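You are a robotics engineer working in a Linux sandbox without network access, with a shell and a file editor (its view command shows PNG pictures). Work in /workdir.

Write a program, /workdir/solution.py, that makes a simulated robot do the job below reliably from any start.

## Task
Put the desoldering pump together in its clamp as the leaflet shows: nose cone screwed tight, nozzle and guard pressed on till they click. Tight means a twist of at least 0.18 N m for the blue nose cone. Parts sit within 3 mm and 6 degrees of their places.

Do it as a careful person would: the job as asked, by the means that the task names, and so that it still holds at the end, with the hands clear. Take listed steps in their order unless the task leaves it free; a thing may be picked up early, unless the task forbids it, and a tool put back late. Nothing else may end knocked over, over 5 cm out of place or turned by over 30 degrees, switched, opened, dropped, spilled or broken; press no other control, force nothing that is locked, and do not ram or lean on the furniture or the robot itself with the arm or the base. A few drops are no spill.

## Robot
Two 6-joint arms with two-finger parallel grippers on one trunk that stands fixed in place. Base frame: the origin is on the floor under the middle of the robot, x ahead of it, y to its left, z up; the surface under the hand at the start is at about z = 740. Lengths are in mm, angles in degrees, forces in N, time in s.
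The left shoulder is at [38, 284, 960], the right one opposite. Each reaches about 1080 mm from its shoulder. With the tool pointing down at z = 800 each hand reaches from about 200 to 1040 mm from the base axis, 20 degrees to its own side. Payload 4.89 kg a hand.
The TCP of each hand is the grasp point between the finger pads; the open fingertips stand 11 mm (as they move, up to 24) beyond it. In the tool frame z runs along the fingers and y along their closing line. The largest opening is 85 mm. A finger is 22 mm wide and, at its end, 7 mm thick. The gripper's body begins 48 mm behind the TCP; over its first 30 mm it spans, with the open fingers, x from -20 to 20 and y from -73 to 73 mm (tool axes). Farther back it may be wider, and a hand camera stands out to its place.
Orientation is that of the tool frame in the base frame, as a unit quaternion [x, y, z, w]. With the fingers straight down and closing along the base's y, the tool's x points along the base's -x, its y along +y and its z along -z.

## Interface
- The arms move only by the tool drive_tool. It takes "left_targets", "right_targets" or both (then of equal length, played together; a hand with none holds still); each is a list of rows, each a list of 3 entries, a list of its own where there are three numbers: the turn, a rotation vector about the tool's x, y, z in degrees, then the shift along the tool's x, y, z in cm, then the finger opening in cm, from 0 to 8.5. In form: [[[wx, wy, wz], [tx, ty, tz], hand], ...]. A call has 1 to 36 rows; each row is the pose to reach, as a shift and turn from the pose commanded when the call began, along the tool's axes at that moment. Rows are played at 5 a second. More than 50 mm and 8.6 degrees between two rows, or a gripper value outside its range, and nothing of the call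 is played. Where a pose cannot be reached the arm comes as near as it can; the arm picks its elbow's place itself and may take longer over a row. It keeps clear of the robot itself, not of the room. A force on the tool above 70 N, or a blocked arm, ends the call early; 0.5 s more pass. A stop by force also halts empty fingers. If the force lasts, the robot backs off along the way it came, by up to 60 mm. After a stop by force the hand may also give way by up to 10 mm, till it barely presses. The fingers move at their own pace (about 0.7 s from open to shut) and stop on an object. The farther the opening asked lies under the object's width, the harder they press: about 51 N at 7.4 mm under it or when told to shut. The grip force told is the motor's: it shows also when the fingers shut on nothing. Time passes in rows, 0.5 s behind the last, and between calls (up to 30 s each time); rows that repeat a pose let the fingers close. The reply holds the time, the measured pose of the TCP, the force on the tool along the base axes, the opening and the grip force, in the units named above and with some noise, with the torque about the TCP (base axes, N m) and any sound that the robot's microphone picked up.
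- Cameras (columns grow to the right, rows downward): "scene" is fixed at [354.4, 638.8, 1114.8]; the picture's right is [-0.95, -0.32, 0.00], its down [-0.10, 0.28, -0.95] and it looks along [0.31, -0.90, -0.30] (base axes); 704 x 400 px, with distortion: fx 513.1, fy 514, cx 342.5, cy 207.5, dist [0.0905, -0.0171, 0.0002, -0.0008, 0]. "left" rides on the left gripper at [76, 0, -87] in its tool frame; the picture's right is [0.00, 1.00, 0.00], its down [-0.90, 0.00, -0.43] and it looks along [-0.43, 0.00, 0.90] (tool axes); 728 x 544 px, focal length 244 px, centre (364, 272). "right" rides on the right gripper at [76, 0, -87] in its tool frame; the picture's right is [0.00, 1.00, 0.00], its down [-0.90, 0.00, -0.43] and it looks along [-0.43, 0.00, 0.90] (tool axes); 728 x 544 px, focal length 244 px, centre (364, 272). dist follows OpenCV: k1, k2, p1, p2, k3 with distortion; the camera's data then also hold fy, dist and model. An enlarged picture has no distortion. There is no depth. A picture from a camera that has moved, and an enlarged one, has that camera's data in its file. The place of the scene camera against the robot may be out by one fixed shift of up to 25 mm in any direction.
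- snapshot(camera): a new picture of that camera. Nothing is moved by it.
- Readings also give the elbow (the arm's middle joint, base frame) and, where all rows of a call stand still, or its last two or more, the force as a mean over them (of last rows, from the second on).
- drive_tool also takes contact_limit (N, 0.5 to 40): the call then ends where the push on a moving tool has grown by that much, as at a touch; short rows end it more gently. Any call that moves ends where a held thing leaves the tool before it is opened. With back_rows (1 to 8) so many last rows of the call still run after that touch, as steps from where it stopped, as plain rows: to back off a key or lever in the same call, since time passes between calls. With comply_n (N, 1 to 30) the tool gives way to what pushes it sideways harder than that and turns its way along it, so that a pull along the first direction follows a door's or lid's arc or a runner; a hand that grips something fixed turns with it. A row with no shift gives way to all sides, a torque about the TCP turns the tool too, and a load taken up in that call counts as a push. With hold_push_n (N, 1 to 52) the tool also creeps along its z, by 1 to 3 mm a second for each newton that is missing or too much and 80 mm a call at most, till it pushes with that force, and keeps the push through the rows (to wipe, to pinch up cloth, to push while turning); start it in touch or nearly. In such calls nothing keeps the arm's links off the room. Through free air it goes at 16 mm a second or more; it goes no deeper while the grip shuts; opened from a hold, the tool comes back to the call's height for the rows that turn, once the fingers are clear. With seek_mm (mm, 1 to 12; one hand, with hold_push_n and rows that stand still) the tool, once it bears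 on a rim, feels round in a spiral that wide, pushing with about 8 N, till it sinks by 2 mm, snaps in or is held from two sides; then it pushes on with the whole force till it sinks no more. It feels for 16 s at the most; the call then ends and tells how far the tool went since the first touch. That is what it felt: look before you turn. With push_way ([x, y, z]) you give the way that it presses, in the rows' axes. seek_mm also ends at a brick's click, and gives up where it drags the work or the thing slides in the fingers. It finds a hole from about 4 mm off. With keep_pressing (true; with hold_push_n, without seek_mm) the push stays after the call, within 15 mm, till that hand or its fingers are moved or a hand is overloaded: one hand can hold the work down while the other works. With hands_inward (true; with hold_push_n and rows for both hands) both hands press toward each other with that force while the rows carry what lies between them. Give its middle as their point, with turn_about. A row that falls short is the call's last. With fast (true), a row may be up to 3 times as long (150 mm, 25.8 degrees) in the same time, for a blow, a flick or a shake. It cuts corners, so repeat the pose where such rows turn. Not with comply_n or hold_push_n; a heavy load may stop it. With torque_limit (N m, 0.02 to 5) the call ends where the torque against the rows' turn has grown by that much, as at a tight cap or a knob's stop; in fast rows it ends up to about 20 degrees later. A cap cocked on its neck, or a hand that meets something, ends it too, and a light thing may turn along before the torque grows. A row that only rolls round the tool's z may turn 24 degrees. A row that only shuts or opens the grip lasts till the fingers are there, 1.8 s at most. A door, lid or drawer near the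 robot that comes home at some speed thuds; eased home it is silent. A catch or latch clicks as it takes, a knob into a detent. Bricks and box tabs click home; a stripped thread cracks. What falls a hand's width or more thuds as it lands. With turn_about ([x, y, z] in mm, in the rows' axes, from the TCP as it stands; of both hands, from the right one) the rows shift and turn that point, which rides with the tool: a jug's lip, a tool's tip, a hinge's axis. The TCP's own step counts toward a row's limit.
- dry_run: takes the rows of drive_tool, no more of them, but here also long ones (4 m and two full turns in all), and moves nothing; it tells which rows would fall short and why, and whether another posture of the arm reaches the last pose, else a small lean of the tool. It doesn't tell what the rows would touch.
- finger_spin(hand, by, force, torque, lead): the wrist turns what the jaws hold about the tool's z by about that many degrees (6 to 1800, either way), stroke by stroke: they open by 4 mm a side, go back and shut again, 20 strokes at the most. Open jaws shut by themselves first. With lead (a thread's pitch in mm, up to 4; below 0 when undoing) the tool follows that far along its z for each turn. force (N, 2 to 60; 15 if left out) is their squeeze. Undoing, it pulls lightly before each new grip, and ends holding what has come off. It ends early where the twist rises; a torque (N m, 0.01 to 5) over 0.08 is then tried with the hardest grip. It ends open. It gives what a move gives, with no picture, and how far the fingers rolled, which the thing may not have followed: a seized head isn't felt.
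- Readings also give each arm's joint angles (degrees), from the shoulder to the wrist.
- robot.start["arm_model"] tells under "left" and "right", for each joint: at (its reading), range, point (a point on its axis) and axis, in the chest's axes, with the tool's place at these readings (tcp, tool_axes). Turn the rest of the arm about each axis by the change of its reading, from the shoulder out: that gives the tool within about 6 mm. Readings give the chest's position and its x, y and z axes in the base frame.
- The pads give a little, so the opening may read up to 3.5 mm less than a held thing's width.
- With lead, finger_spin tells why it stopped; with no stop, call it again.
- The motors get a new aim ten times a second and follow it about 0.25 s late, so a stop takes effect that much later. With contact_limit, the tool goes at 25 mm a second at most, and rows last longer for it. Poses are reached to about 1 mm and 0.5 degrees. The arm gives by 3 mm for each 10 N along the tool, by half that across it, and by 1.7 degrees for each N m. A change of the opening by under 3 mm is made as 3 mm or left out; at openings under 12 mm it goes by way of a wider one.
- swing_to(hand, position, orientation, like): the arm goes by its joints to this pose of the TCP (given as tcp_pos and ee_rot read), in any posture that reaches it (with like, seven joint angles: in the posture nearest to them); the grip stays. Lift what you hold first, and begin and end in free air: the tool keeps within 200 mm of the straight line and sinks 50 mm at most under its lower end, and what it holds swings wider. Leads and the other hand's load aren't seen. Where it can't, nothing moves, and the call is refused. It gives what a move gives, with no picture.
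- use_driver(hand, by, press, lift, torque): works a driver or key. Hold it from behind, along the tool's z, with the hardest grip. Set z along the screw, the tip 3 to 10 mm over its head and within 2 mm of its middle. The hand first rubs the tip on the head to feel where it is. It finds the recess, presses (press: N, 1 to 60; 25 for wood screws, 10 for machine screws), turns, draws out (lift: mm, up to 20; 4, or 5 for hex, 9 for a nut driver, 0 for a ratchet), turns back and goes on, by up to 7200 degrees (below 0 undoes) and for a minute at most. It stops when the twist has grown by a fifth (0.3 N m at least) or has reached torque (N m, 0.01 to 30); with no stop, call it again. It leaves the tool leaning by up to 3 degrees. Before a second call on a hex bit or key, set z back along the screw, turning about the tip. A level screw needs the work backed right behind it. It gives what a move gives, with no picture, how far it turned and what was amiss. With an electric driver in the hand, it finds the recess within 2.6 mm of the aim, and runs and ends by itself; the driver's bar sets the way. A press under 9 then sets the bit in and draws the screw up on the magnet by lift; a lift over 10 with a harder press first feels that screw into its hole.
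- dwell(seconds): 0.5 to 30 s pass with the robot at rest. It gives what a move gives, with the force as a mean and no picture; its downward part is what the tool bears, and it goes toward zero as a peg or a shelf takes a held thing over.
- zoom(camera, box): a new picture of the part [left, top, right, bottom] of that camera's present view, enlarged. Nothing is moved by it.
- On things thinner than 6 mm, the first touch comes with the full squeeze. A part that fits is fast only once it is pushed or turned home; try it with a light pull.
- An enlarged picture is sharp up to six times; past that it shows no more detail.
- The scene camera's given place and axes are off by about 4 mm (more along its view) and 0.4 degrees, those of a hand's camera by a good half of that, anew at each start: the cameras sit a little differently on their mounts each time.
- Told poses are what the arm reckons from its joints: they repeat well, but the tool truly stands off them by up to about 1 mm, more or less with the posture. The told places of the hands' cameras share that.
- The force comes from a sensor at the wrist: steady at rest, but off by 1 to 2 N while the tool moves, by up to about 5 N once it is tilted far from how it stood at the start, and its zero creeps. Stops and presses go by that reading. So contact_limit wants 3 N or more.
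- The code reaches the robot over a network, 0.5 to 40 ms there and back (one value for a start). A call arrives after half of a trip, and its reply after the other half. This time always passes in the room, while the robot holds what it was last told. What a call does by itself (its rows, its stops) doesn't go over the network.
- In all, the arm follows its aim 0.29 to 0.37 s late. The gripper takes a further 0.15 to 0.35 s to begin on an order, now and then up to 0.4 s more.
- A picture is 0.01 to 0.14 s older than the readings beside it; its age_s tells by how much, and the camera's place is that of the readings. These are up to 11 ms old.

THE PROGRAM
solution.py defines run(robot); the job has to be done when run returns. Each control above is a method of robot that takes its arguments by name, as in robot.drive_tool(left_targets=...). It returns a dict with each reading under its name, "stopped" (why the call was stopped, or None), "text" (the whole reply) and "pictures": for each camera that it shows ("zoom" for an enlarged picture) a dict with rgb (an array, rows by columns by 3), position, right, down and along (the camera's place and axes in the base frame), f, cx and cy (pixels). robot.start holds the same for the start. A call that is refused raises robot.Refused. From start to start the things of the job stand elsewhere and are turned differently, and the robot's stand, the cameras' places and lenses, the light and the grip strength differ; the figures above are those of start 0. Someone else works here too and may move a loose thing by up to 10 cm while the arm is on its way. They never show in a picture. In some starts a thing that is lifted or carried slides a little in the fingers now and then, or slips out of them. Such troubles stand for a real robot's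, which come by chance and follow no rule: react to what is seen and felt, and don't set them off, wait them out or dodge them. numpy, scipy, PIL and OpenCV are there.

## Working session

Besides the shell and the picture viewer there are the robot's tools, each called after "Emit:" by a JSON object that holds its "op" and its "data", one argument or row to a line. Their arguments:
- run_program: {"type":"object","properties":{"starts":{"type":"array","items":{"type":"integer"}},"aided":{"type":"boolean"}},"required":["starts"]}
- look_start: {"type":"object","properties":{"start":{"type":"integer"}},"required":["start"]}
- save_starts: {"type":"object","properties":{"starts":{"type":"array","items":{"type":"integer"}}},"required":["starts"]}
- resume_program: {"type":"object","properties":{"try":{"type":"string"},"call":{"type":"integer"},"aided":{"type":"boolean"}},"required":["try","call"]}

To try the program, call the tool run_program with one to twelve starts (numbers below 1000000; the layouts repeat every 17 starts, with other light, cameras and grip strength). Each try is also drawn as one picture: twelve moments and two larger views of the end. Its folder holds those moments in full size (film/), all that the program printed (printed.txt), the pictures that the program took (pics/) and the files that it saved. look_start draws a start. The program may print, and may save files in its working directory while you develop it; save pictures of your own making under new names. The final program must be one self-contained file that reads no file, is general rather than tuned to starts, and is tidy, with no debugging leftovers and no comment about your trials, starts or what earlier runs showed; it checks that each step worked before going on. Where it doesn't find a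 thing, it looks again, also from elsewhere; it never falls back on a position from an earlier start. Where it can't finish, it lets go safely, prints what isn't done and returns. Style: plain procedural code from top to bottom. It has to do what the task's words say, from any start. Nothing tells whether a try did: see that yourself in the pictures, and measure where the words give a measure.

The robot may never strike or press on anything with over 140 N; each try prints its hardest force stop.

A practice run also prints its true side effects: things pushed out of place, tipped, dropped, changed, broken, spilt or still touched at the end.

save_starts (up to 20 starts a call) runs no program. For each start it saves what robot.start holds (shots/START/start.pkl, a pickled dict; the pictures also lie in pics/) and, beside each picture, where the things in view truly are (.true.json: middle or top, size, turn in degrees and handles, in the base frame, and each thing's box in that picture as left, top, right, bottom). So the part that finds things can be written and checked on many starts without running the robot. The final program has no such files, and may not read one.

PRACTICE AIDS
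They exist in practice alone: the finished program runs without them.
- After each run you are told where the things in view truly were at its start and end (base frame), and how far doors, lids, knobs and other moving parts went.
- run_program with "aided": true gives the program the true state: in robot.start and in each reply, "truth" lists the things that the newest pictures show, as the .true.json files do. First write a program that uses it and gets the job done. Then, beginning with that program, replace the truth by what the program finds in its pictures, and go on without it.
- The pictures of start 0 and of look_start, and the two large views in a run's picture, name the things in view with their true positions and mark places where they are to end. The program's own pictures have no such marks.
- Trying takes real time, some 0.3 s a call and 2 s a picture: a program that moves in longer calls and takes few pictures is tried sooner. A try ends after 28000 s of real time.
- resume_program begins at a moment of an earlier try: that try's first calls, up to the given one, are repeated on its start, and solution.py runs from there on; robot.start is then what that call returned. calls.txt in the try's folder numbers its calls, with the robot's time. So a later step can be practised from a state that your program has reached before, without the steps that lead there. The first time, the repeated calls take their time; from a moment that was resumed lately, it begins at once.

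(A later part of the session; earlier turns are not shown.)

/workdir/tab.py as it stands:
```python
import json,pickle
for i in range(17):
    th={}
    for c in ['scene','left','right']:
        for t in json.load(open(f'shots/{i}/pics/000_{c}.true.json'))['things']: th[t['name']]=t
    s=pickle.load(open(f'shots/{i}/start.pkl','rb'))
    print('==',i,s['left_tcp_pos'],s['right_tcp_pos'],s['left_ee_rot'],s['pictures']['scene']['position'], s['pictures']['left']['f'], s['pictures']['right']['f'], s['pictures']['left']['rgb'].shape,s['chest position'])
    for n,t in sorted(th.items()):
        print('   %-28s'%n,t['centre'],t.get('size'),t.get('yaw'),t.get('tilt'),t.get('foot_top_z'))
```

View /workdir/v/a.png

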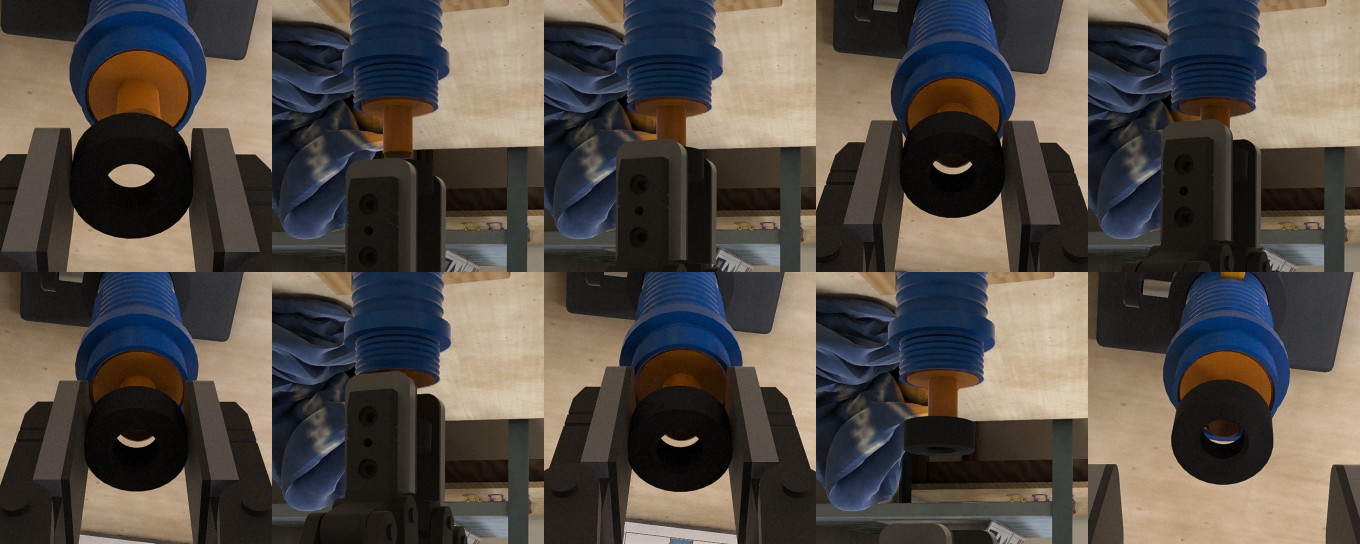

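```bash
cd /workdir && ls && cat k0.py && cat v0.py
```

```text
cal.py
k0.py
lib0.py
log.txt
mont.py
pics
rect.py
runs
shots
showp.py
shp.py
solution.py
start0
tab.py
v
v0.py
import numpy as np, cv2, pickle
from scipy.spatial.transform import Rotation
np.set_printoptions(precision=2,suppress=True,linewidth=160)
UP = np.array([0.0, 0.0, 1.0])
SIDE = {"left": 1, "right": -1}
UPPER_ARM, FOREARM, ARM_OFFSET, WRIST, TOOL = 425.0, 392.0, 134.0, 100.0, 242.0
S = {'grip':{'left':85.,'right':85.}}
def unit(v): return np.asarray(v,float)/np.linalg.norm(v)
def turn(axis, deg): return Rotation.from_rotvec(unit(axis)*np.radians(deg)).as_matrix()
def shoulder(hand): return np.array([60.,420.*SIDE[hand],960.])
def forward(hand,q):
    s=SIDE[hand]; j1,j2,j4,j5,j6,j7=np.radians(q)
    out=np.array([np.cos(j1),-s*np.sin(j1),0]); n=np.cross(UP,out)
    w1=shoulder(hand)+out*(UPPER_ARM*np.sin(j2)+FOREARM*np.sin(j2+j4))+UP*(UPPER_ARM*np.cos(j2)+FOREARM*np.cos(j2+j4))-s*ARM_OFFSET*n
    e=j5-j2-j4; u=out*np.cos(e)+UP*np.sin(e)
    z=(out*np.sin(e)-UP*np.cos(e))*np.sin(j6)-s*n*np.cos(j6)
    x=turn(-s*z,np.degrees(j7))@-u
    return w1+WRIST*u+TOOL*z, np.column_stack([x,np.cross(z,x),z])
def inverse(hand,p,R):
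    s=SIDE[hand]; z=R[:,2]; w=p-TOOL*z-shoulder(hand)
    psi=np.arctan2(w[1],w[0])+s*np.arcsin(min(1,ARM_OFFSET/np.hypot(w[0],w[1])))
    out=np.array([np.cos(psi),np.sin(psi),0]); n=np.cross(UP,out)
    u=unit(np.cross(z,n)); a,b=(w-WRIST*u)@out,(w-WRIST*u)[2]
    D=np.hypot(a,b)
    j4=np.arccos(np.clip((D*D-UPPER_ARM**2-FOREARM**2)/(2*UPPER_ARM*FOREARM),-1,1))
    j2=np.arctan2(a,b)-np.arctan2(FOREARM*np.sin(j4),UPPER_ARM+FOREARM*np.cos(j4))
    j5=j2+j4+np.arctan2(u[2],u@out)
    j6=np.arccos(-s*z@n)
    j7=np.arctan2(np.cross(-u,R[:,0])@(-s*z),-u@R[:,0])
    return np.degrees([-s*psi,j2,j4,j5,j6,j7]), UPPER_ARM+FOREARM-D
def note(r):
    S['r']=r; return r
def pose(h):
    r=S['r']; return np.array(r[h+'_tcp_pos'],float), Rotation.from_quat(r[h+'_ee_rot']).as_matrix()
def down(yaw=0,pitch=0,roll=0):
    return turn(UP,yaw)@turn([0,1,0],-pitch)@turn(UP,roll)@np.diag([-1.,1,-1])
def play(robot,h,poses,op=None,verbose=True,**kw):
    if op is not None: S['grip'][h]=op
    for i in range(0,len(poses),36):
        p0,R0=pose(h)
        rows=[[list(Rotation.from_matrix(R0.T@R).as_rotvec(degrees=True)),list(R0.T@(p-p0)/10),S['grip'][h]/10] for p,R in poses[i:i+36]]
        r=note(robot.drive_tool(**{h+'_targets':rows},**kw))
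    if verbose: show(h,'%.1f'%poses[-1][0][2])
    return r
def extra(r):
    return {k:v for k,v in r.items() if not k.startswith(('stopped','left_','right_','chest','left joints','right joints')) and k not in('t','text','pictures','stopped','truth')}
def move(robot,h,p,R=None,op=None,step=40,rstep=8,hold=0,**kw):
    p0,R0=pose(h); p=np.array(p,float)
    if R is None: R=R0
    w=Rotation.from_matrix(R0.T@R).as_rotvec()
    n=int(max(1,np.ceil(np.linalg.norm(p-p0)/step),np.ceil(np.degrees(np.linalg.norm(w))/rstep)))
    return play(robot,h,[(p0+(p-p0)*k/n,R0@Rotation.from_rotvec(w*k/n).as_matrix()) for k in list(range(1,n+1))+[n]*hold],op,**kw)
def travel(robot,h,p,R,op=None,hold=0,**kw):
    p0,R0=pose(h); p=np.array(p,float)
    q0,q1=inverse(h,p0,R0)[0],inverse(h,p,R)[0]
    Rs=[forward(h,q0+(q1-q0)*k)[1] for k in np.linspace(0,1,21)]
    ang=max(np.degrees(Rotation.from_matrix(a.T@b).magnitude()) for a,b in zip(Rs,Rs[1:]))*20
    n=int(max(1,np.ceil(np.linalg.norm(p-p0)/40),np.ceil(ang/8)))
    return play(robot,h,[(p0+(p-p0)*k/n,forward(h,q0+(q1-q0)*k/n)[1]) for k in list(range(1,n+1))+[n]*hold],op,**kw)
CAM_AT=np.array([76.,0,-87.]); a_=np.radians(25.5)
CAM_AXES=np.array([[0,1,0],[-np.cos(a_),0,-np.sin(a_)],[-np.sin(a_),0,np.cos(a_)]])
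def zoomat(robot,h,P,size,tag=None):
    p,R=pose(h); d=CAM_AXES@(R.T@(np.array(P,float)-p)-CAM_AT)
    u,v=364+244.1*d[0]/d[2],272+244.1*d[1]/d[2]
    half=min(272,max(45.5,244.1*size/2/d[2])); u=np.clip(u,half*4/3,728-half*4/3); v=np.clip(v,half,544-half)
    r=robot.zoom(camera=h,box=[int(u-half*4/3),int(v-half),int(u+half*4/3),int(v+half)])
    c=dict(r['pictures']['zoom']); c['tcp']=p; c['R']=R; c['hand']=h; c['opening']=S['r'][h+'_opening']; c['tag']=tag; c['P']=np.array(P,float)
    S.setdefault('pics',[]).append(c)
    return c
def dump(): pickle.dump(S.get('pics',[]),open('pics.pkl','wb'))
def truth(robot,name):
    for t in robot.start['truth']:
        if name in t['name']: return t

def show(h,what=''):
    r=S['r']; print('%6.1f'%r['t'],what,r[h+'_tcp_pos'],'F',r[h+'_ft_force'],'Tz',r[h+'_torque'][2],'op',r[h+'_opening'],r[h+'_gripper_force'],(r['stopped'] or '')[:70],extra(r) or '',file=LOG,flush=True)
def grip(robot,h,op):
    note(robot.drive_tool(**{h+'_targets':[[[0,0,0],[0,0,0],op/10]]*3})); S['grip'][h]=op; show(h,'grip %.1f'%op)
LOG=open('log.txt','w')
from scipy.optimize import least_squares
from scipy import ndimage
def frame(axis):
    x=unit(np.cross(axis,[0.3,0.9,0.1] if abs(axis[1])<0.8 else [1,0,0.1]))
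    return np.column_stack([x,np.cross(axis,x),axis])
def project(view,P):
    d=(P-view['at'])@view['axes'].T
    return view['c']+view['f']*d[...,:2]/np.maximum(d[...,2:],1.0)
def solid(profile):
    prof=np.array(profile,float); lo=prof[:,1].min()-1
    grid=np.zeros((int((prof[:,1].max()+1-lo)*10)+1,int(prof[:,0].max()*10)+12),np.uint8)
    cv2.fillPoly(grid,[np.round((prof-[0,lo])*10).astype(np.int32)],1)
    step=np.roll(prof,-1,0)-prof
    normal=np.column_stack([step[:,1],-step[:,0]])/np.linalg.norm(step,axis=1)[:,None]
    return {'profile':prof,'grid':grid,'lo':lo,'normal':normal,'span':np.hypot(2*prof[:,0].max(),np.ptp(prof[:,1]))}
def inside(shape,P):
    g=shape['grid']
    r=np.minimum(np.hypot(P[...,0],P[...,1])*10+0.5,g.shape[1]-1).astype(int)
    z=np.clip((P[...,2]-shape['lo'])*10+0.5,0,g.shape[0]-1).astype(int)
    return g[z,r]>0
def edges(shape,eye,spacing=1.0):
    prof,nor=shape['profile'],shape['normal']; out=[]
    for i,(r,z) in enumerate(prof):
        if r>0:
            a=np.linspace(0,2*np.pi,max(12,int(2*np.pi*r/spacing)),endpoint=False)
            ring=np.column_stack([np.cos(a),np.sin(a),0*a]); P=r*ring+z*UP
            n0,n1=[ring*n[0]+UP*n[1] for n in (nor[i-1],nor[i])]
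            f0,f1=[((eye-P)*n).sum(1)>0 for n in (n0,n1)]
            bend=nor[i-1][0]*nor[i][1]-nor[i-1][1]*nor[i][0]
            keep=((f0^f1)&(bend>0))|(f0&f1&(abs(bend)>0.6))
            out.append(np.column_stack([P,np.cross(UP,ring),n0+n1,f0^f1,0*a+i])[keep])
        (r1,z1),(nr,nz)=prof[(i+1)%len(prof)],nor[i]
        if nr>0.05:
            c=(r-nz*(eye[2]-z)/nr)/max(np.hypot(eye[0],eye[1]),1e-6)
            count=int(np.hypot(r1-r,z1-z)/spacing)
            if abs(c)<1 and count:
                for sign in (-1,1):
                    a=np.arctan2(eye[1],eye[0])+sign*np.arccos(c); ring=np.array([np.cos(a),np.sin(a),0])
                    A,B=r*ring+z*UP,r1*ring+z1*UP; t=(np.arange(count)[:,None]+0.5)/count
                    out.append(np.column_stack([A+t*(B-A),np.tile(np.r_[unit(B-A),ring*nr+UP*nz,1,i+0.5],(count,1))]))
    E=np.vstack(out); P,T,N=E[:,:3],E[:,3:6],E[:,6:9]/np.linalg.norm(E[:,6:9],axis=1)[:,None]
    ray=eye-P; ray/=np.linalg.norm(ray,axis=1)[:,None]
    t=np.geomspace(0.5,shape['span'],40)[:,None,None]
    seen=~inside(shape,P+0.25*N+t*ray).any(0)
    outer=(E[:,9]>0)&~inside(shape,P+0.25*N-t*ray).any(0)
    return P[seen],T[seen],N[seen],outer[seen],E[seen,10]
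def make_view(c,fix=np.zeros(6)):
    v=dict(c); axes=np.array([c['right'],c['down'],c['along']]); u,_,w=np.linalg.svd(axes)
    v['told']=(np.array(c['position'],float),u@w); v['c']=np.array([c['cx'],c['cy']],float)-0.5
    v['img']=cv2.GaussianBlur(np.sqrt(c['rgb'].astype(np.float32)+4)*16,(0,0),1.2)
    return refix(v,fix)
def refix(v,fix):
    at,axes=v['told']; v['at']=at+fix[:3]@axes; v['axes']=Rotation.from_rotvec(np.radians(fix[3:])).as_matrix()@axes
    return v
def sample(img,uv):
    return cv2.remap(img,uv[...,0].astype(np.float32),uv[...,1].astype(np.float32),cv2.INTER_LINEAR,borderMode=cv2.BORDER_REPLICATE)
def match(view,shape,origin,R,reach,use=None):
    P,T,N,outer,idx=edges(shape,R.T@(view['at']-origin))
    if use is not None:
        k=use(P,outer,idx); P,T,N,outer,idx=P[k],T[k],N[k],outer[k],idx[k]
    W=origin+P@R.T; uv=project(view,W); t=project(view,W+0.1*T@R.T)-uv; t/=np.linalg.norm(t,axis=1)[:,None]+1e-9
    n=t[:,::-1]*[1,-1]; n*=np.sign(((project(view,W+0.1*N@R.T)-uv)*n).sum(1)+1e-12)[:,None]
    scale=view['f']/np.linalg.norm(origin-view['at']); L=max(3,int(2*reach*scale))
    s=np.arange(-L-1,L+2)
    prof=sum(sample(view['img'],uv[:,None]+s[None,:,None]*n[:,None]+k*t[:,None]) for k in (-2,0,2))/3
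    g=np.linalg.norm(prof[:,2:]-prof[:,:-2],axis=2); s=s[1:-1]
    peak=(g[:,1:-1]>=g[:,2:])&(g[:,1:-1]>g[:,:-2])
    score=np.sqrt(g[:,1:-1])*peak*np.exp(-0.5*(s[1:-1]/max(reach*scale,1.5))**2)
    j=score.argmax(1)+1; i=np.arange(len(j)); a,b,c=g[i,j-1],g[i,j],g[i,j+1]
    off=s[j]+np.clip(0.5*(a-c)/np.minimum(a-2*b+c,-1e-6),-1,1)
    h,w=view['img'].shape[:2]
    weight=np.clip((b-3)/10,0,1)*(score.max(1)>0)*((uv>4)&(uv<[w-5,h-5])).all(1)
    return {'P':P,'n':n,'uv':uv+off[:,None]*n,'w':weight,'scale':scale,'idx':idx,'off':off/scale,'outer':outer}
def draw(view,ms,name=None):
    im=view['rgb'][:,:,::-1].copy()
    for m in ms:
        for uv,w,o,n in zip(m['uv'],m['w'],m['off'],m['n']):
            q=uv-o*m['scale']*n
            cv2.circle(im,(int(round(q[0])),int(round(q[1]))),1,(255,255,255),-1)
            if w>0: cv2.circle(im,(int(round(uv[0])),int(round(uv[1]))),1,(0,255,0) if abs(o)<0.2 else (0,0,255),-1)
    return im
SH={'barrel':[(0,-60),(15,-60),(15,-17),(17.95,-17),(17.95,-12),(14.2,-12),(14.2,0),(12.95,0),(12.95,-55),(0,-55)],
'orange':[(0,0),(6,0),(8.7,4),(8.7,18),(12.1,18),(12.1,30),(5,30),(5,45),(4,46),(0,46)],
'seal':[(6.2,0),(12,0),(12,9),(6.2,9),(5.25,8),(5.25,1)],
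'gasket':[(15,0),(18.4,0),(18.4,4),(15,4)],
'cone':[(0,0),(18.4,0),(18.4,24.5),(8,44),(3.9,44),(3.2,43),(3.2,36),(0,36)],
'white':[(0,0),(2.4,0),(3.2,0.8),(3.2,8),(6.2,8),(6.2,17.5),(1.8,30),(0,30)],
'guard':[(6.9,0),(8.95,0),(8.95,25.5),(7.45,27),(0,27),(0,24),(6.4,24),(6.4,0.6)]}
def calibrate(vs,B):
    sh=solid(SH['barrel']); x=np.zeros(9)
    for reach in (3,3,2,2,1.5,1,1,0.6,0.4,0.3,0.25):
        use=lambda P,o,i:np.isin(i,[3,3.5,4,6,7])&(o|((reach<0.5)&(i!=6)))
        ms=[match(refix(v,x[:6]),sh,B+x[6:9],np.eye(3),reach,use) for v in vs]
        res=lambda x:np.concatenate([m['w']*((project(refix(v,x[:6]),B+x[6:9]+m['P'])-m['uv'])*m['n']).sum(1)/m['scale'] for v,m in zip(vs,ms)]+[x[3:6]*0.5])
        x=least_squares(res,x,loss='cauchy',f_scale=reach/3).x
    return x[:6],B+x[6:9]
def fit(vs,sh,o,R,reaches=(2,1.5,1,0.7,0.4,0.3),tilt=True,use=None):
    for reach in reaches:
        ms=[match(v,sh,o,R,reach,(lambda P,ou,i:ou|(reach<0.5)) if use is None else use) for v in vs]
        def mv(x): return o+x[:3],R@Rotation.from_rotvec([x[3]/20,x[4]/20,0]).as_matrix()
        def res(x):
            a,Q=mv(x); return np.concatenate([m['w']*((project(v,a+m['P']@Q.T)-m['uv'])*m['n']).sum(1)/m['scale'] for v,m in zip(vs,ms)]+[x[3:]*(0.01 if tilt else 100)])
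        o,R=mv(least_squares(res,np.zeros(5),loss='cauchy',f_scale=reach/3).x)
    return o,R,ms
```

```bash
cd /workdir && cat solution.py | sed -n '/^def run/,$p'; ls runs; cat runs/008_start4/calls.txt | cut -c1-200 | head -100; cat showp.py mont.py
```

```text
def run(robot):
    note(robot.start); h='left'; R=down(0)
    B=np.array([633.2,-99.3,887.])
    grip(robot,h,23.2); note(robot.dwell(seconds=1)); show(h)
    p=pose(h)[0]
    move(robot,h,p+[0,0,30],R,step=10); move(robot,h,[*p[:2],980],R); travel(robot,h,[*B[:2],980],R)
    move(robot,h,[*B[:2],940],R); zoomat(robot,'left',B+[0,0,20],60)
    move(robot,h,[*B[:2],932],R)
    zoomat(robot,'right',B+[0,0,10],70)
    for i in range(10):
        note(robot.drive_tool(left_targets=[[[0,0,0],[0,0,0.2],2.32]]*3)); show(h)
        if i%3==2: zoomat(robot,'right',B+[0,0,10],70); zoomat(robot,'left',B+[0,0,10],70)
    grip(robot,h,40); move(robot,h,[*B[:2],960],R); zoomat(robot,'right',B+[0,0,10],70); zoomat(robot,'left',B+[0,0,10],70)
    dump()
002_start4
003_start4
004_start0
005_start4
006_start25
006_start26
006_start29
006_start4
007_start25
007_start26
007_start29
007_start4
008_start4
009_start4
010_start4
1 3.5 s drive_tool
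2 5.1 s drive_tool
3 6.5 s drive_tool
4 8.0 s drive_tool
5 10.0 s drive_tool
6 11.4 s drive_tool
7 12.9 s drive_tool
8 14.9 s drive_tool
9 14.9 s zoom
10 15.8 s drive_tool
11 15.8 s zoom
12 19.7 s drive_tool
13 19.7 s zoom
14 21.3 s drive_tool
15 22.2 s drive_tool
16 22.2 s zoom
17 22.2 s zoom
18 24.0 s drive_tool
19 25.4 s drive_tool
20 26.8 s drive_tool
21 28.7 s drive_tool
22 30.1 s drive_tool
23 31.5 s drive_tool
24 33.2 s drive_tool
25 34.0 s drive_tool
26 34.0 s zoom
27 34.0 s zoom
28 36.7 s drive_tool
29 36.7 s zoom
30 38.6 s drive_tool
31 39.4 s drive_tool
32 39.4 s zoom
33 39.4 s zoom
34 41.5 s drive_tool
35 43.2 s drive_tool
36 44.6 s drive_tool
37 46.2 s drive_tool
38 47.5 s drive_tool
39 49.1 s drive_tool
40 51.1 s drive_tool
41 52.1 s drive_tool
42 52.1 s zoom
43 52.1 s zoom
44 54.2 s drive_tool
45 54.3 s zoom
46 55.9 s drive_tool
47 56.8 s drive_tool
48 56.8 s zoom
49 56.8 s zoom
50 58.4 s drive_tool
51 60.1 s drive_tool
52 61.5 s drive_tool
53 63.3 s drive_tool
54 64.5 s drive_tool
55 66.1 s drive_tool
56 67.8 s drive_tool
57 68.8 s drive_tool
58 68.8 s zoom
59 68.8 s zoom
60 72.3 s drive_tool
61 72.3 s zoom
62 74.0 s drive_tool
63 74.8 s drive_tool
64 74.8 s zoom
65 74.8 s zoom
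66 76.9 s drive_tool
67 80.3 s drive_tool
68 83.8 s drive_tool
69 84.8 s drive_tool
70 86.4 s drive_tool
71 87.8 s drive_tool
72 90.1 s drive_tool
73 91.3 s drive_tool
74 93.0 s drive_tool
75 94.8 s drive_tool
76 95.8 s drive_tool
77 95.8 s zoom
78 95.9 s zoom
79 99.5 s drive_tool
80 99.5 s zoom
import sys,pickle,glob
from mont import montage
d=sys.argv[1] if len(sys.argv)>1 and sys.argv[1]!='-' else sorted(glob.glob('runs/*'))[-1]
pics=pickle.load(open(d+'/pics.pkl','rb'))
montage([p['rgb'][:,92:636,::-1] for p in pics],int(sys.argv[2]) if len(sys.argv)>2 else 6,'v/a.png',float(sys.argv[3]) if len(sys.argv)>3 else 0.55)
import sys,cv2,numpy as np
def montage(files,cols,out,scale=1.0,labels=True):
    ims=[cv2.imread(f) if isinstance(f,str) else f for f in files]
    ims=[cv2.resize(i,None,fx=scale,fy=scale,interpolation=cv2.INTER_AREA if scale<1 else cv2.INTER_CUBIC) for i in ims]
    h=max(i.shape[0] for i in ims); w=max(i.shape[1] for i in ims)
    rows=(len(ims)+cols-1)//cols
    M=np.zeros((rows*h,cols*w,3),np.uint8)
    for k,i in enumerate(ims):
        r,c=divmod(k,cols); M[r*h:r*h+i.shape[0],c*w:c*w+i.shape[1]]=i
        if labels and isinstance(files[k],str): cv2.putText(M,files[k][-32:],(c*w+3,r*h+14),0,0.45,(0,255,255),1)
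    cv2.imwrite(out,M)
if __name__=='__main__':
    montage(sys.argv[4:],int(sys.argv[2]),sys.argv[1],float(sys.argv[3]))
```

View /workdir/start0/pics/000_scene.png

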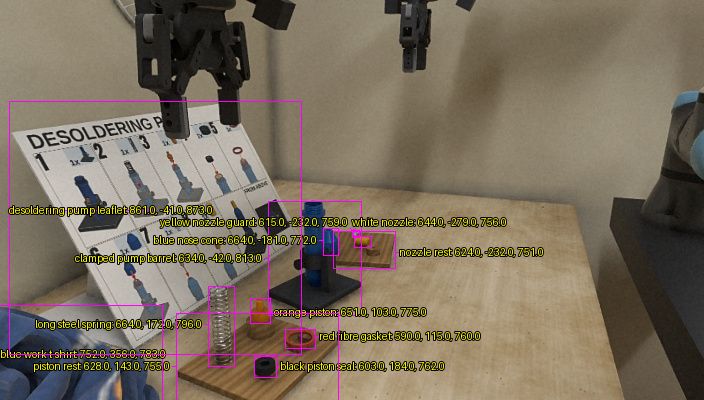

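```bash
cd /workdir && python tab.py | head -160; cat runs/008_start4/log.txt | cut -c1-170
```

```text
== 0 [651.6, 187.9, 1037.8] [542.3, -301.4, 1076.3] [0.0, 1.0, 0.0, 0.001] [ 354.4  638.8 1114.8] 244.1 244.1 (544, 728, 3) [-0.1, -0.1, 959.9]
   black piston seal            [603.0, 184.0, 762.0] [24.0, 24.0, 9.0] -101.0 0 [758.0, 767.0]
   blue nose cone               [664.0, -181.0, 772.0] [37.0, 37.0, 44.0] -33.0 0 [750.0, 794.0]
   blue work t-shirt            [752.0, 356.0, 783.0] None None None None
   clamped pump barrel          [634.0, -42.0, 813.0] [116.0, 96.0, 147.0] 70.0 0 [740.0, 887.0]
   desoldering pump leaflet     [861.0, -41.0, 873.0] [420.0, 193.0, 265.0] -96.0 0 [740.0, 1005.0]
   long steel spring            [664.0, 172.0, 796.0] [22.0, 21.0, 93.0] -101.0 0 [750.0, 843.0]
   nozzle rest                  [624.0, -232.0, 751.0] [150.0, 130.0, 22.0] -80.0 0 [740.0, 762.0]
   orange piston                [651.0, 103.0, 775.0] [24.0, 24.0, 46.0] -101.0 0 [752.0, 798.0]
   piston rest                  [628.0, 143.0, 755.0] [150.0, 130.0, 30.0] -101.0 0 [740.0, 770.0]
   red fibre gasket             [590.0, 115.0, 760.0] [37.0, 37.0, 4.0] -101.0 0 [758.0, 762.0]
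   white nozzle                 [644.0, -279.0, 756.0] [12.0, 12.0, 30.0] -169.0 90 [748.0, 764.0]
   yellow nozzle guard          [615.0, -232.0, 759.0] [18.0, 18.0, 27.0] 86.0 90 [748.0, 770.0]
== 1 [635.2, 254.1, 1098.6] [579.1, -235.8, 1069.8] [0.0, 1.0, 0.0, 0.0] [  15.8  764.2 1485.6] 244.1 244.1 (544, 728, 3) [0.1, 0.1, 960.0]
   black piston seal            [636.0, 223.0, 762.0] [24.0, 24.0, 9.0] -97.0 0 [758.0, 767.0]
   blue nose cone               [705.0, -200.0, 772.0] [37.0, 37.0, 44.0] 74.0 0 [750.0, 794.0]
   blue work t-shirt            [778.0, 412.0, 783.0] None None None None
   clamped pump barrel          [631.0, -16.0, 813.0] [116.0, 96.0, 147.0] -98.0 0 [740.0, 887.0]
   long steel spring            [697.0, 215.0, 796.0] [22.0, 21.0, 93.0] -97.0 0 [750.0, 843.0]
   nozzle rest                  [664.0, -183.0, 751.0] [150.0, 130.0, 22.0] -92.0 0 [740.0, 762.0]
   orange piston                [689.0, 145.0, 775.0] [24.0, 24.0, 46.0] -97.0 0 [752.0, 798.0]
   piston rest                  [663.0, 184.0, 755.0] [150.0, 130.0, 30.0] -97.0 0 [740.0, 770.0]
   red fibre gasket             [627.0, 153.0, 760.0] [37.0, 37.0, 4.0] -97.0 0 [758.0, 762.0]
   white nozzle                 [653.0, -153.0, 756.0] [12.0, 12.0, 30.0] -22.0 90 [748.0, 764.0]
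   yellow nozzle guard          [631.0, -217.0, 763.0] [18.0, 18.0, 27.0] -92.0 0 [750.0, 777.0]
== 2 [695.2, 347.1, 1029.6] [593.7, -131.6, 1083.0] [0.0, 1.0, 0.0, 0.0] [ 417.4  172.1 1614.3] 244.1 244.1 (544, 728, 3) [0.0, -0.1, 960.1]
   black piston seal            [655.0, 279.0, 762.0] [24.0, 24.0, 9.0] -82.0 0 [758.0, 767.0]
   blue nose cone               [743.0, -136.0, 772.0] [37.0, 37.0, 44.0] 141.0 0 [750.0, 794.0]
   blue work t-shirt            [755.0, 493.0, 783.0] None None None None
   clamped pump barrel          [712.0, 88.0, 813.0] [116.0, 96.0, 147.0] -72.0 0 [740.0, 887.0]
   desoldering pump leaflet     [941.0, 99.0, 873.0] [420.0, 193.0, 265.0] -85.0 0 [740.0, 1005.0]
   long steel spring            [716.0, 288.0, 796.0] [22.0, 21.0, 93.0] -82.0 0 [750.0, 843.0]
   nozzle rest                  [757.0, -112.0, 751.0] [150.0, 130.0, 22.0] -83.0 0 [740.0, 762.0]
   orange piston                [727.0, 219.0, 775.0] [24.0, 24.0, 46.0] -82.0 0 [752.0, 798.0]
   piston rest                  [692.0, 249.0, 755.0] [150.0, 130.0, 30.0] -82.0 0 [740.0, 770.0]
   red fibre gasket             [665.0, 209.0, 760.0] [37.0, 37.0, 4.0] -82.0 0 [758.0, 762.0]
   white nozzle                 [761.0, -68.0, 756.0] [12.0, 12.0, 30.0] -123.0 90 [748.0, 764.0]
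   yellow nozzle guard          [795.0, -58.0, 759.0] [18.0, 18.0, 27.0] -150.0 90 [747.0, 771.0]
== 3 [535.6, 302.4, 1018.3] [557.2, -235.6, 1021.0] [-0.001, 1.0, 0.0, 0.001] [ 428.5  169.  1650.6] 244.1 244.1 (544, 728, 3) [0.1, 0.1, 960.1]
   black piston seal            [638.0, 221.0, 762.0] [24.0, 24.0, 9.0] -85.0 0 [758.0, 767.0]
   blue nose cone               [724.0, -206.0, 772.0] [37.0, 37.0, 44.0] -88.0 0 [750.0, 794.0]
   blue work t-shirt            [790.0, 405.0, 783.0] None None None None
   clamped pump barrel          [662.0, -14.0, 813.0] [116.0, 96.0, 147.0] 127.0 0 [740.0, 887.0]
   long steel spring            [700.0, 226.0, 796.0] [22.0, 21.0, 93.0] -85.0 0 [750.0, 843.0]
   nozzle rest                  [696.0, -207.0, 751.0] [150.0, 130.0, 22.0] -88.0 0 [740.0, 762.0]
   orange piston                [706.0, 156.0, 775.0] [24.0, 24.0, 46.0] -85.0 0 [752.0, 798.0]
   piston rest                  [673.0, 188.0, 755.0] [150.0, 130.0, 30.0] -85.0 0 [740.0, 770.0]
   red fibre gasket             [644.0, 151.0, 760.0] [37.0, 37.0, 4.0] -85.0 0 [758.0, 762.0]
   white nozzle                 [663.0, -174.0, 769.0] [12.0, 12.0, 30.0] -88.0 0 [754.0, 784.0]
   yellow nozzle guard          [731.0, -162.0, 759.0] [18.0, 18.0, 27.0] -84.0 90 [750.0, 768.0]
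== 4 [599.5, 126.0, 1101.0] [546.5, -317.4, 1062.5] [-0.001, 1.0, 0.0, 0.0] [ 192.5  -38.9 1951.5] 244.1 244.1 (544, 728, 3) [0.1, 0.2, 959.9]
   black piston seal            [683.0, 133.0, 762.0] [24.0, 24.0, 9.0] -94.0 0 [758.0, 767.0]
   blue nose cone               [672.0, -312.0, 772.0] [37.0, 37.0, 44.0] 81.0 0 [750.0, 794.0]
   clamped pump barrel          [633.0, -99.0, 813.0] [116.0, 96.0, 147.0] -97.0 0 [740.0, 887.0]
   long steel spring            [745.0, 129.0, 796.0] [22.0, 21.0, 93.0] -94.0 0 [750.0, 843.0]
   nozzle rest                  [660.0, -288.0, 751.0] [150.0, 130.0, 22.0] -104.0 0 [740.0, 762.0]
   orange piston                [740.0, 59.0, 775.0] [24.0, 24.0, 46.0] -94.0 0 [752.0, 798.0]
   piston rest                  [713.0, 96.0, 755.0] [150.0, 130.0, 30.0] -94.0 0 [740.0, 770.0]
   red fibre gasket             [678.0, 64.0, 760.0] [37.0, 37.0, 4.0] -94.0 0 [758.0, 762.0]
   white nozzle                 [638.0, -247.0, 769.0] [12.0, 12.0, 30.0] -104.0 0 [754.0, 784.0]
   yellow nozzle guard          [621.0, -315.0, 763.0] [18.0, 18.0, 27.0] -104.0 0 [750.0, 777.0]
== 5 [531.3, 294.3, 1005.5] [529.9, -183.2, 1015.8] [0.0, 1.0, 0.0, -0.001] [ 456.6 -130.4 1646.5] 244.1 244.1 (544, 728, 3) [0.0, -0.0, 960.0]
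   black piston seal            [600.0, 279.0, 762.0] [24.0, 24.0, 9.0] -82.0 0 [758.0, 767.0]
   blue nose cone               [744.0, -83.0, 772.0] [37.0, 37.0, 44.0] -163.0 0 [750.0, 794.0]
   blue work t-shirt            [729.0, 498.0, 783.0] None None None None
   clamped pump barrel          [648.0, 63.0, 813.0] [116.0, 96.0, 147.0] 169.0 0 [740.0, 887.0]
   desoldering pump leaflet     [909.0, 122.0, 873.0] [420.0, 193.0, 265.0] -85.0 0 [740.0, 1005.0]
   long steel spring            [661.0, 287.0, 796.0] [22.0, 21.0, 93.0] -82.0 0 [750.0, 843.0]
   nozzle rest                  [706.0, -127.0, 751.0] [150.0, 130.0, 22.0] -78.0 0 [740.0, 762.0]
   orange piston                [671.0, 218.0, 775.0] [24.0, 24.0, 46.0] -82.0 0 [752.0, 798.0]
   piston rest                  [636.0, 248.0, 755.0] [150.0, 130.0, 30.0] -82.0 0 [740.0, 770.0]
   red fibre gasket             [609.0, 209.0, 760.0] [37.0, 37.0, 4.0] -82.0 0 [758.0, 762.0]
   white nozzle                 [751.0, -148.0, 756.0] [12.0, 12.0, 30.0] 145.0 90 [748.0, 764.0]
   yellow nozzle guard          [691.0, -144.0, 759.0] [18.0, 18.0, 27.0] -9.0 90 [747.0, 771.0]
== 6 [595.9, 327.2, 1020.7] [612.1, -166.1, 1043.9] [0.0, 1.0, 0.0, 0.0] [ 549.    19.3 1692.5] 244.1 244.1 (544, 728, 3) [-0.1, -0.1, 960.0]
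   black piston seal            [718.0, 248.0, 762.0] [24.0, 24.0, 9.0] -77.0 0 [758.0, 767.0]
   blue nose cone               [881.0, -148.0, 772.0] [37.0, 37.0, 44.0] -94.0 0 [750.0, 794.0]
   blue work t-shirt            [822.0, 462.0, 783.0] None None None None
   clamped pump barrel          [812.0, 49.0, 813.0] [116.0, 96.0, 147.0] -6.0 0 [740.0, 887.0]
   long steel spring            [778.0, 262.0, 796.0] [22.0, 21.0, 93.0] -77.0 0 [750.0, 843.0]
   nozzle rest                  [853.0, -147.0, 751.0] [150.0, 130.0, 22.0] -94.0 0 [740.0, 762.0]
   orange piston                [794.0, 194.0, 775.0] [24.0, 24.0, 46.0] -77.0 0 [752.0, 798.0]
   piston rest                  [757.0, 221.0, 755.0] [150.0, 130.0, 30.0] -77.0 0 [740.0, 770.0]
   red fibre gasket             [733.0, 180.0, 760.0] [37.0, 37.0, 4.0] -77.0 0 [758.0, 762.0]
   white nozzle                 [803.0, -184.0, 756.0] [12.0, 12.0, 30.0] -18.0 90 [748.0, 764.0]
   yellow nozzle guard          [825.0, -146.0, 759.0] [18.0, 18.0, 27.0] 19.0 90 [748.0, 769.0]
== 7 [537.8, 308.2, 1020.9] [577.0, -210.5, 1084.3] [-0.002, 1.0, 0.0, -0.001] [ 212.7  402.7 1535.4] 244.1 244.1 (544, 728, 3) [0.0, -0.1, 960.0]
   black piston seal            [596.0, 226.0, 762.0] [24.0, 24.0, 9.0] -97.0 0 [758.0, 767.0]
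   blue nose cone               [641.0, -230.0, 772.0] [37.0, 37.0, 44.0] -112.0 0 [750.0, 794.0]
   blue work t-shirt            [762.0, 399.0, 783.0] None None None None
   clamped pump barrel          [610.0, -6.0, 813.0] [116.0, 96.0, 147.0] 156.0 0 [740.0, 887.0]
   desoldering pump leaflet     [858.0, -65.0, 873.0] [420.0, 193.0, 265.0] -88.0 0 [740.0, 1005.0]
   long steel spring            [657.0, 218.0, 796.0] [22.0, 21.0, 93.0] -97.0 0 [750.0, 843.0]
   nozzle rest                  [623.0, -198.0, 751.0] [150.0, 130.0, 22.0] -95.0 0 [740.0, 762.0]
   orange piston                [648.0, 149.0, 775.0] [24.0, 24.0, 46.0] -97.0 0 [752.0, 798.0]
   piston rest                  [623.0, 187.0, 755.0] [150.0, 130.0, 30.0] -97.0 0 [740.0, 770.0]
   red fibre gasket             [587.0, 157.0, 760.0] [37.0, 37.0, 4.0] -97.0 0 [758.0, 762.0]
   white nozzle                 [583.0, -143.0, 756.0] [12.0, 12.0, 30.0] -31.0 90 [748.0, 764.0]
   yellow nozzle guard          [588.0, -230.0, 763.0] [18.0, 18.0, 27.0] -95.0 0 [750.0, 777.0]
== 8 [610.1, 275.6, 1059.6] [684.3, -357.1, 1031.1] [0.0, 1.0, 0.0, 0.0] [ 474.1 -128.  1678.3] 244.1 244.1 (544, 728, 3) [0.0, 0.1, 960.0]
   black piston seal            [684.0, 148.0, 762.0] [24.0, 24.0, 9.0] -86.0 0 [758.0, 767.0]
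   blue nose cone               [718.0, -283.0, 772.0] [37.0, 37.0, 44.0] -32.0 0 [750.0, 794.0]
   blue work t-shirt            [870.0, 327.0, 783.0] None None None None
   clamped pump barrel          [676.0, -88.0, 813.0] [116.0, 96.0, 147.0] -95.0 0 [740.0, 887.0]
   long steel spring            [746.0, 153.0, 796.0] [22.0, 21.0, 93.0] -86.0 0 [750.0, 843.0]
   nozzle rest                  [693.0, -287.0, 751.0] [150.0, 130.0, 22.0] -133.0 0 [740.0, 762.0]
   orange piston                [722.0, 147.0, 762.0] [24.0, 24.0, 46.0] 28.0 90 [748.0, 776.0]
   piston rest                  [719.0, 115.0, 755.0] [150.0, 130.0, 30.0] -86.0 0 [740.0, 770.0]
   red fibre gasket             [689.0, 78.0, 760.0] [37.0, 37.0, 4.0] -86.0 0 [758.0, 762.0]
   white nozzle                 [694.0, -240.0, 769.0] [12.0, 12.0, 30.0] -133.0 0 [754.0, 784.0]
   yellow nozzle guard          [646.0, -290.0, 763.0] [18.0, 18.0, 27.0] -133.0 0 [750.0, 777.0]
== 9 [597.2, 419.6, 1042.8] [549.6, -109.6, 1008.7] [0.0, 1.0, 0.0, 0.0] [ 422.   168.5 1670.8] 244.1 244.1 (544, 728, 3) [-0.0, -0.1, 960.0]
   black piston seal            [587.0, 326.0, 762.0] [24.0, 24.0, 9.0] -84.0 0 [758.0, 767.0]
   blue nose cone               [679.0, -108.0, 772.0] [37.0, 37.0, 44.0] 110.0 0 [750.0, 794.0]
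   blue work t-shirt            [722.0, 535.0, 783.0] None None None None
   clamped pump barrel          [626.0, 98.0, 813.0] [116.0, 96.0, 147.0] -147.0 0 [740.0, 887.0]
   long steel spring            [649.0, 333.0, 796.0] [22.0, 21.0, 93.0] -84.0 0 [750.0, 843.0]
   nozzle rest                  [679.0, -62.0, 751.0] [150.0, 130.0, 22.0] -83.0 0 [740.0, 762.0]
   orange piston                [694.0, 187.0, 752.0] [24.0, 24.0, 46.0] -160.0 77 [731.0, 774.0]
   piston rest                  [623.0, 295.0, 755.0] [150.0, 130.0, 30.0] -84.0 0 [740.0, 770.0]
   red fibre gasket             [595.0, 256.0, 760.0] [37.0, 37.0, 4.0] -84.0 0 [758.0, 762.0]
   white nozzle                 [667.0, -57.0, 756.0] [12.0, 12.0, 30.0] 13.0 90 [748.0, 764.0]
   yellow nozzle guard          [672.0, -19.0, 759.0] [18.0, 18.0, 27.0] -164.0 90 [748.0, 770.0]
== 10 [593.9, 211.1, 1002.2] [532.8, -275.0, 1071.7] [-0.001, 1.0, 0.0, 0.0] [ 385.7 -134.4 1629.7] 244.1 244.1 (544, 728, 3) [-0.1, 0.1, 960.0]
   black piston seal            [705.0, 185.0, 762.0] [24.0, 24.0, 9.0] -93.0 0 [758.0, 767.0]
   blue nose cone               [738.0, -235.0, 772.0] [37.0, 37.0, 44.0] -114.0 0 [750.0, 794.0]
   blue work t-shirt            [865.0, 369.0, 783.0] None None None None
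   clamped pump barrel          [730.0, -19.0, 813.0] [116.0, 96.0, 147.0] 78.0 0 [740.0, 887.0]
   long steel spring            [767.0, 182.0, 796.0] [22.0, 21.0, 93.0] -93.0 0 [750.0, 843.0]
   nozzle rest                  [713.0, -224.0, 751.0] [150.0, 130.0, 22.0] -114.0 0 [740.0, 762.0]
   orange piston                [763.0, 112.0, 775.0] [24.0, 24.0, 46.0] -93.0 0 [752.0, 798.0]
   piston rest                  [735.0, 148.0, 755.0] [150.0, 130.0, 30.0] -93.0 0 [740.0, 770.0]
   red fibre gasket             [701.0, 115.0, 760.0] [37.0, 37.0, 4.0] -93.0 0 [758.0, 762.0]
   white nozzle                 [716.0, -176.0, 756.0] [12.0, 12.0, 30.0] 22.0 90 [750.0, 762.0]
   yellow nozzle guard          [671.0, -201.0, 759.0] [18.0, 18.0, 27.0] 36.0 90 [750.0, 768.0]
== 11 [671.0, 316.9, 1054.6] [675.5, -296.5, 1059.4] [0.0, 1.0, 0.0, 0.001] [ 296.3 -567.6 1136.9] 244.1 244.1 (544, 728, 3) [0.0, -0.2, 960.0]
   black piston seal            [764.0, 202.0, 762.0] [24.0, 24.0, 9.0] -85.0 0 [758.0, 767.0]
   blue nose cone               [887.0, -142.0, 772.0] [37.0, 37.0, 44.0] -93.0 0 [750.0, 794.0]
   blue work t-shirt            [876.0, 401.0, 783.0] None None None None
   clamped pump barrel          [817.0, -31.0, 813.0] [116.0, 96.0, 147.0] -17.0 0 [740.0, 887.0]
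   long steel spring            [826.0, 207.0, 796.0] [22.0, 21.0, 93.0] -85.0 0 [750.0, 843.0]
   nozzle rest                  [852.0, -200.0, 751.0] [150.0, 130.0, 22.0] -80.0 0 [740.0, 762.0]
   orange piston                [832.0, 137.0, 775.0] [24.0, 24.0, 46.0] -85.0 0 [752.0, 798.0]
   piston rest                  [799.0, 170.0, 755.0] [150.0, 130.0, 30.0] -85.0 0 [740.0, 770.0]
   red fibre gasket             [770.0, 132.0, 760.0] [37.0, 37.0, 4.0] -85.0 0 [758.0, 762.0]
   white nozzle                 [850.0, -174.0, 756.0] [12.0, 12.0, 30.0] 122.0 90 [750.0, 762.0]
   yellow nozzle guard          [810.0, -234.0, 759.0] [18.0, 18.0, 27.0] 1.0 90 [750.0, 768.0]
== 12 [567.0, 185.3, 1106.6] [559.6, -234.2, 1014.7] [0.0, 1.0, 0.0, 0.0] [ 478.2   69.  1656.7] 244.1 244.1 (544, 728, 3) [-0.0, -0.0, 960.0]
   black piston seal            [682.0, 164.0, 762.0] [24.0, 24.0, 9.0] -101.0 0 [758.0, 767.0]
   blue nose cone               [656.0, -238.0, 772.0] [37.0, 37.0, 44.0] 10.0 0 [750.0, 794.0]
   clamped pump barrel          [641.0, -72.0, 813.0] [116.0, 96.0, 147.0] -155.0 0 [740.0, 887.0]
   desoldering pump leaflet     [910.0, -107.0, 873.0] [420.0, 193.0, 265.0] -113.0 0 [740.0, 1005.0]
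   long steel spring            [743.0, 152.0, 796.0] [22.0, 21.0, 93.0] -101.0 0 [750.0, 843.0]
   nozzle rest                  [629.0, -247.0, 751.0] [150.0, 130.0, 22.0] -94.0 0 [740.0, 762.0]
   orange piston                [730.0, 83.0, 775.0] [24.0, 24.0, 46.0] -101.0 0 [752.0, 798.0]
   piston rest                  [707.0, 123.0, 755.0] [150.0, 130.0, 30.0] -101.0 0 [740.0, 770.0]
   red fibre gasket             [669.0, 95.0, 760.0] [37.0, 37.0, 4.0] -101.0 0 [758.0, 762.0]
   white nozzle                 [612.0, -235.0, 756.0] [12.0, 12.0, 30.0] 49.0 90 [748.0, 764.0]
   yellow nozzle guard          [661.0, -287.0, 759.0] [18.0, 18.0, 27.0] 124.0 90 [750.0, 768.0]
== 13 [564.1, 222.7, 1004.7] [670.2, -273.0, 1047.2] [0.0, 1.0, 0.0, 0.0] [ 628.2  -19.5 1692.5] 244.1 244.1 (544, 728, 3) [-0.0, 0.2, 960.0]Exception ignored on flushing sys.stdout:
BrokenPipeError: [Errno 32] Broken pipe
cat: runs/008_start4/log.txt: No such file or directory
```

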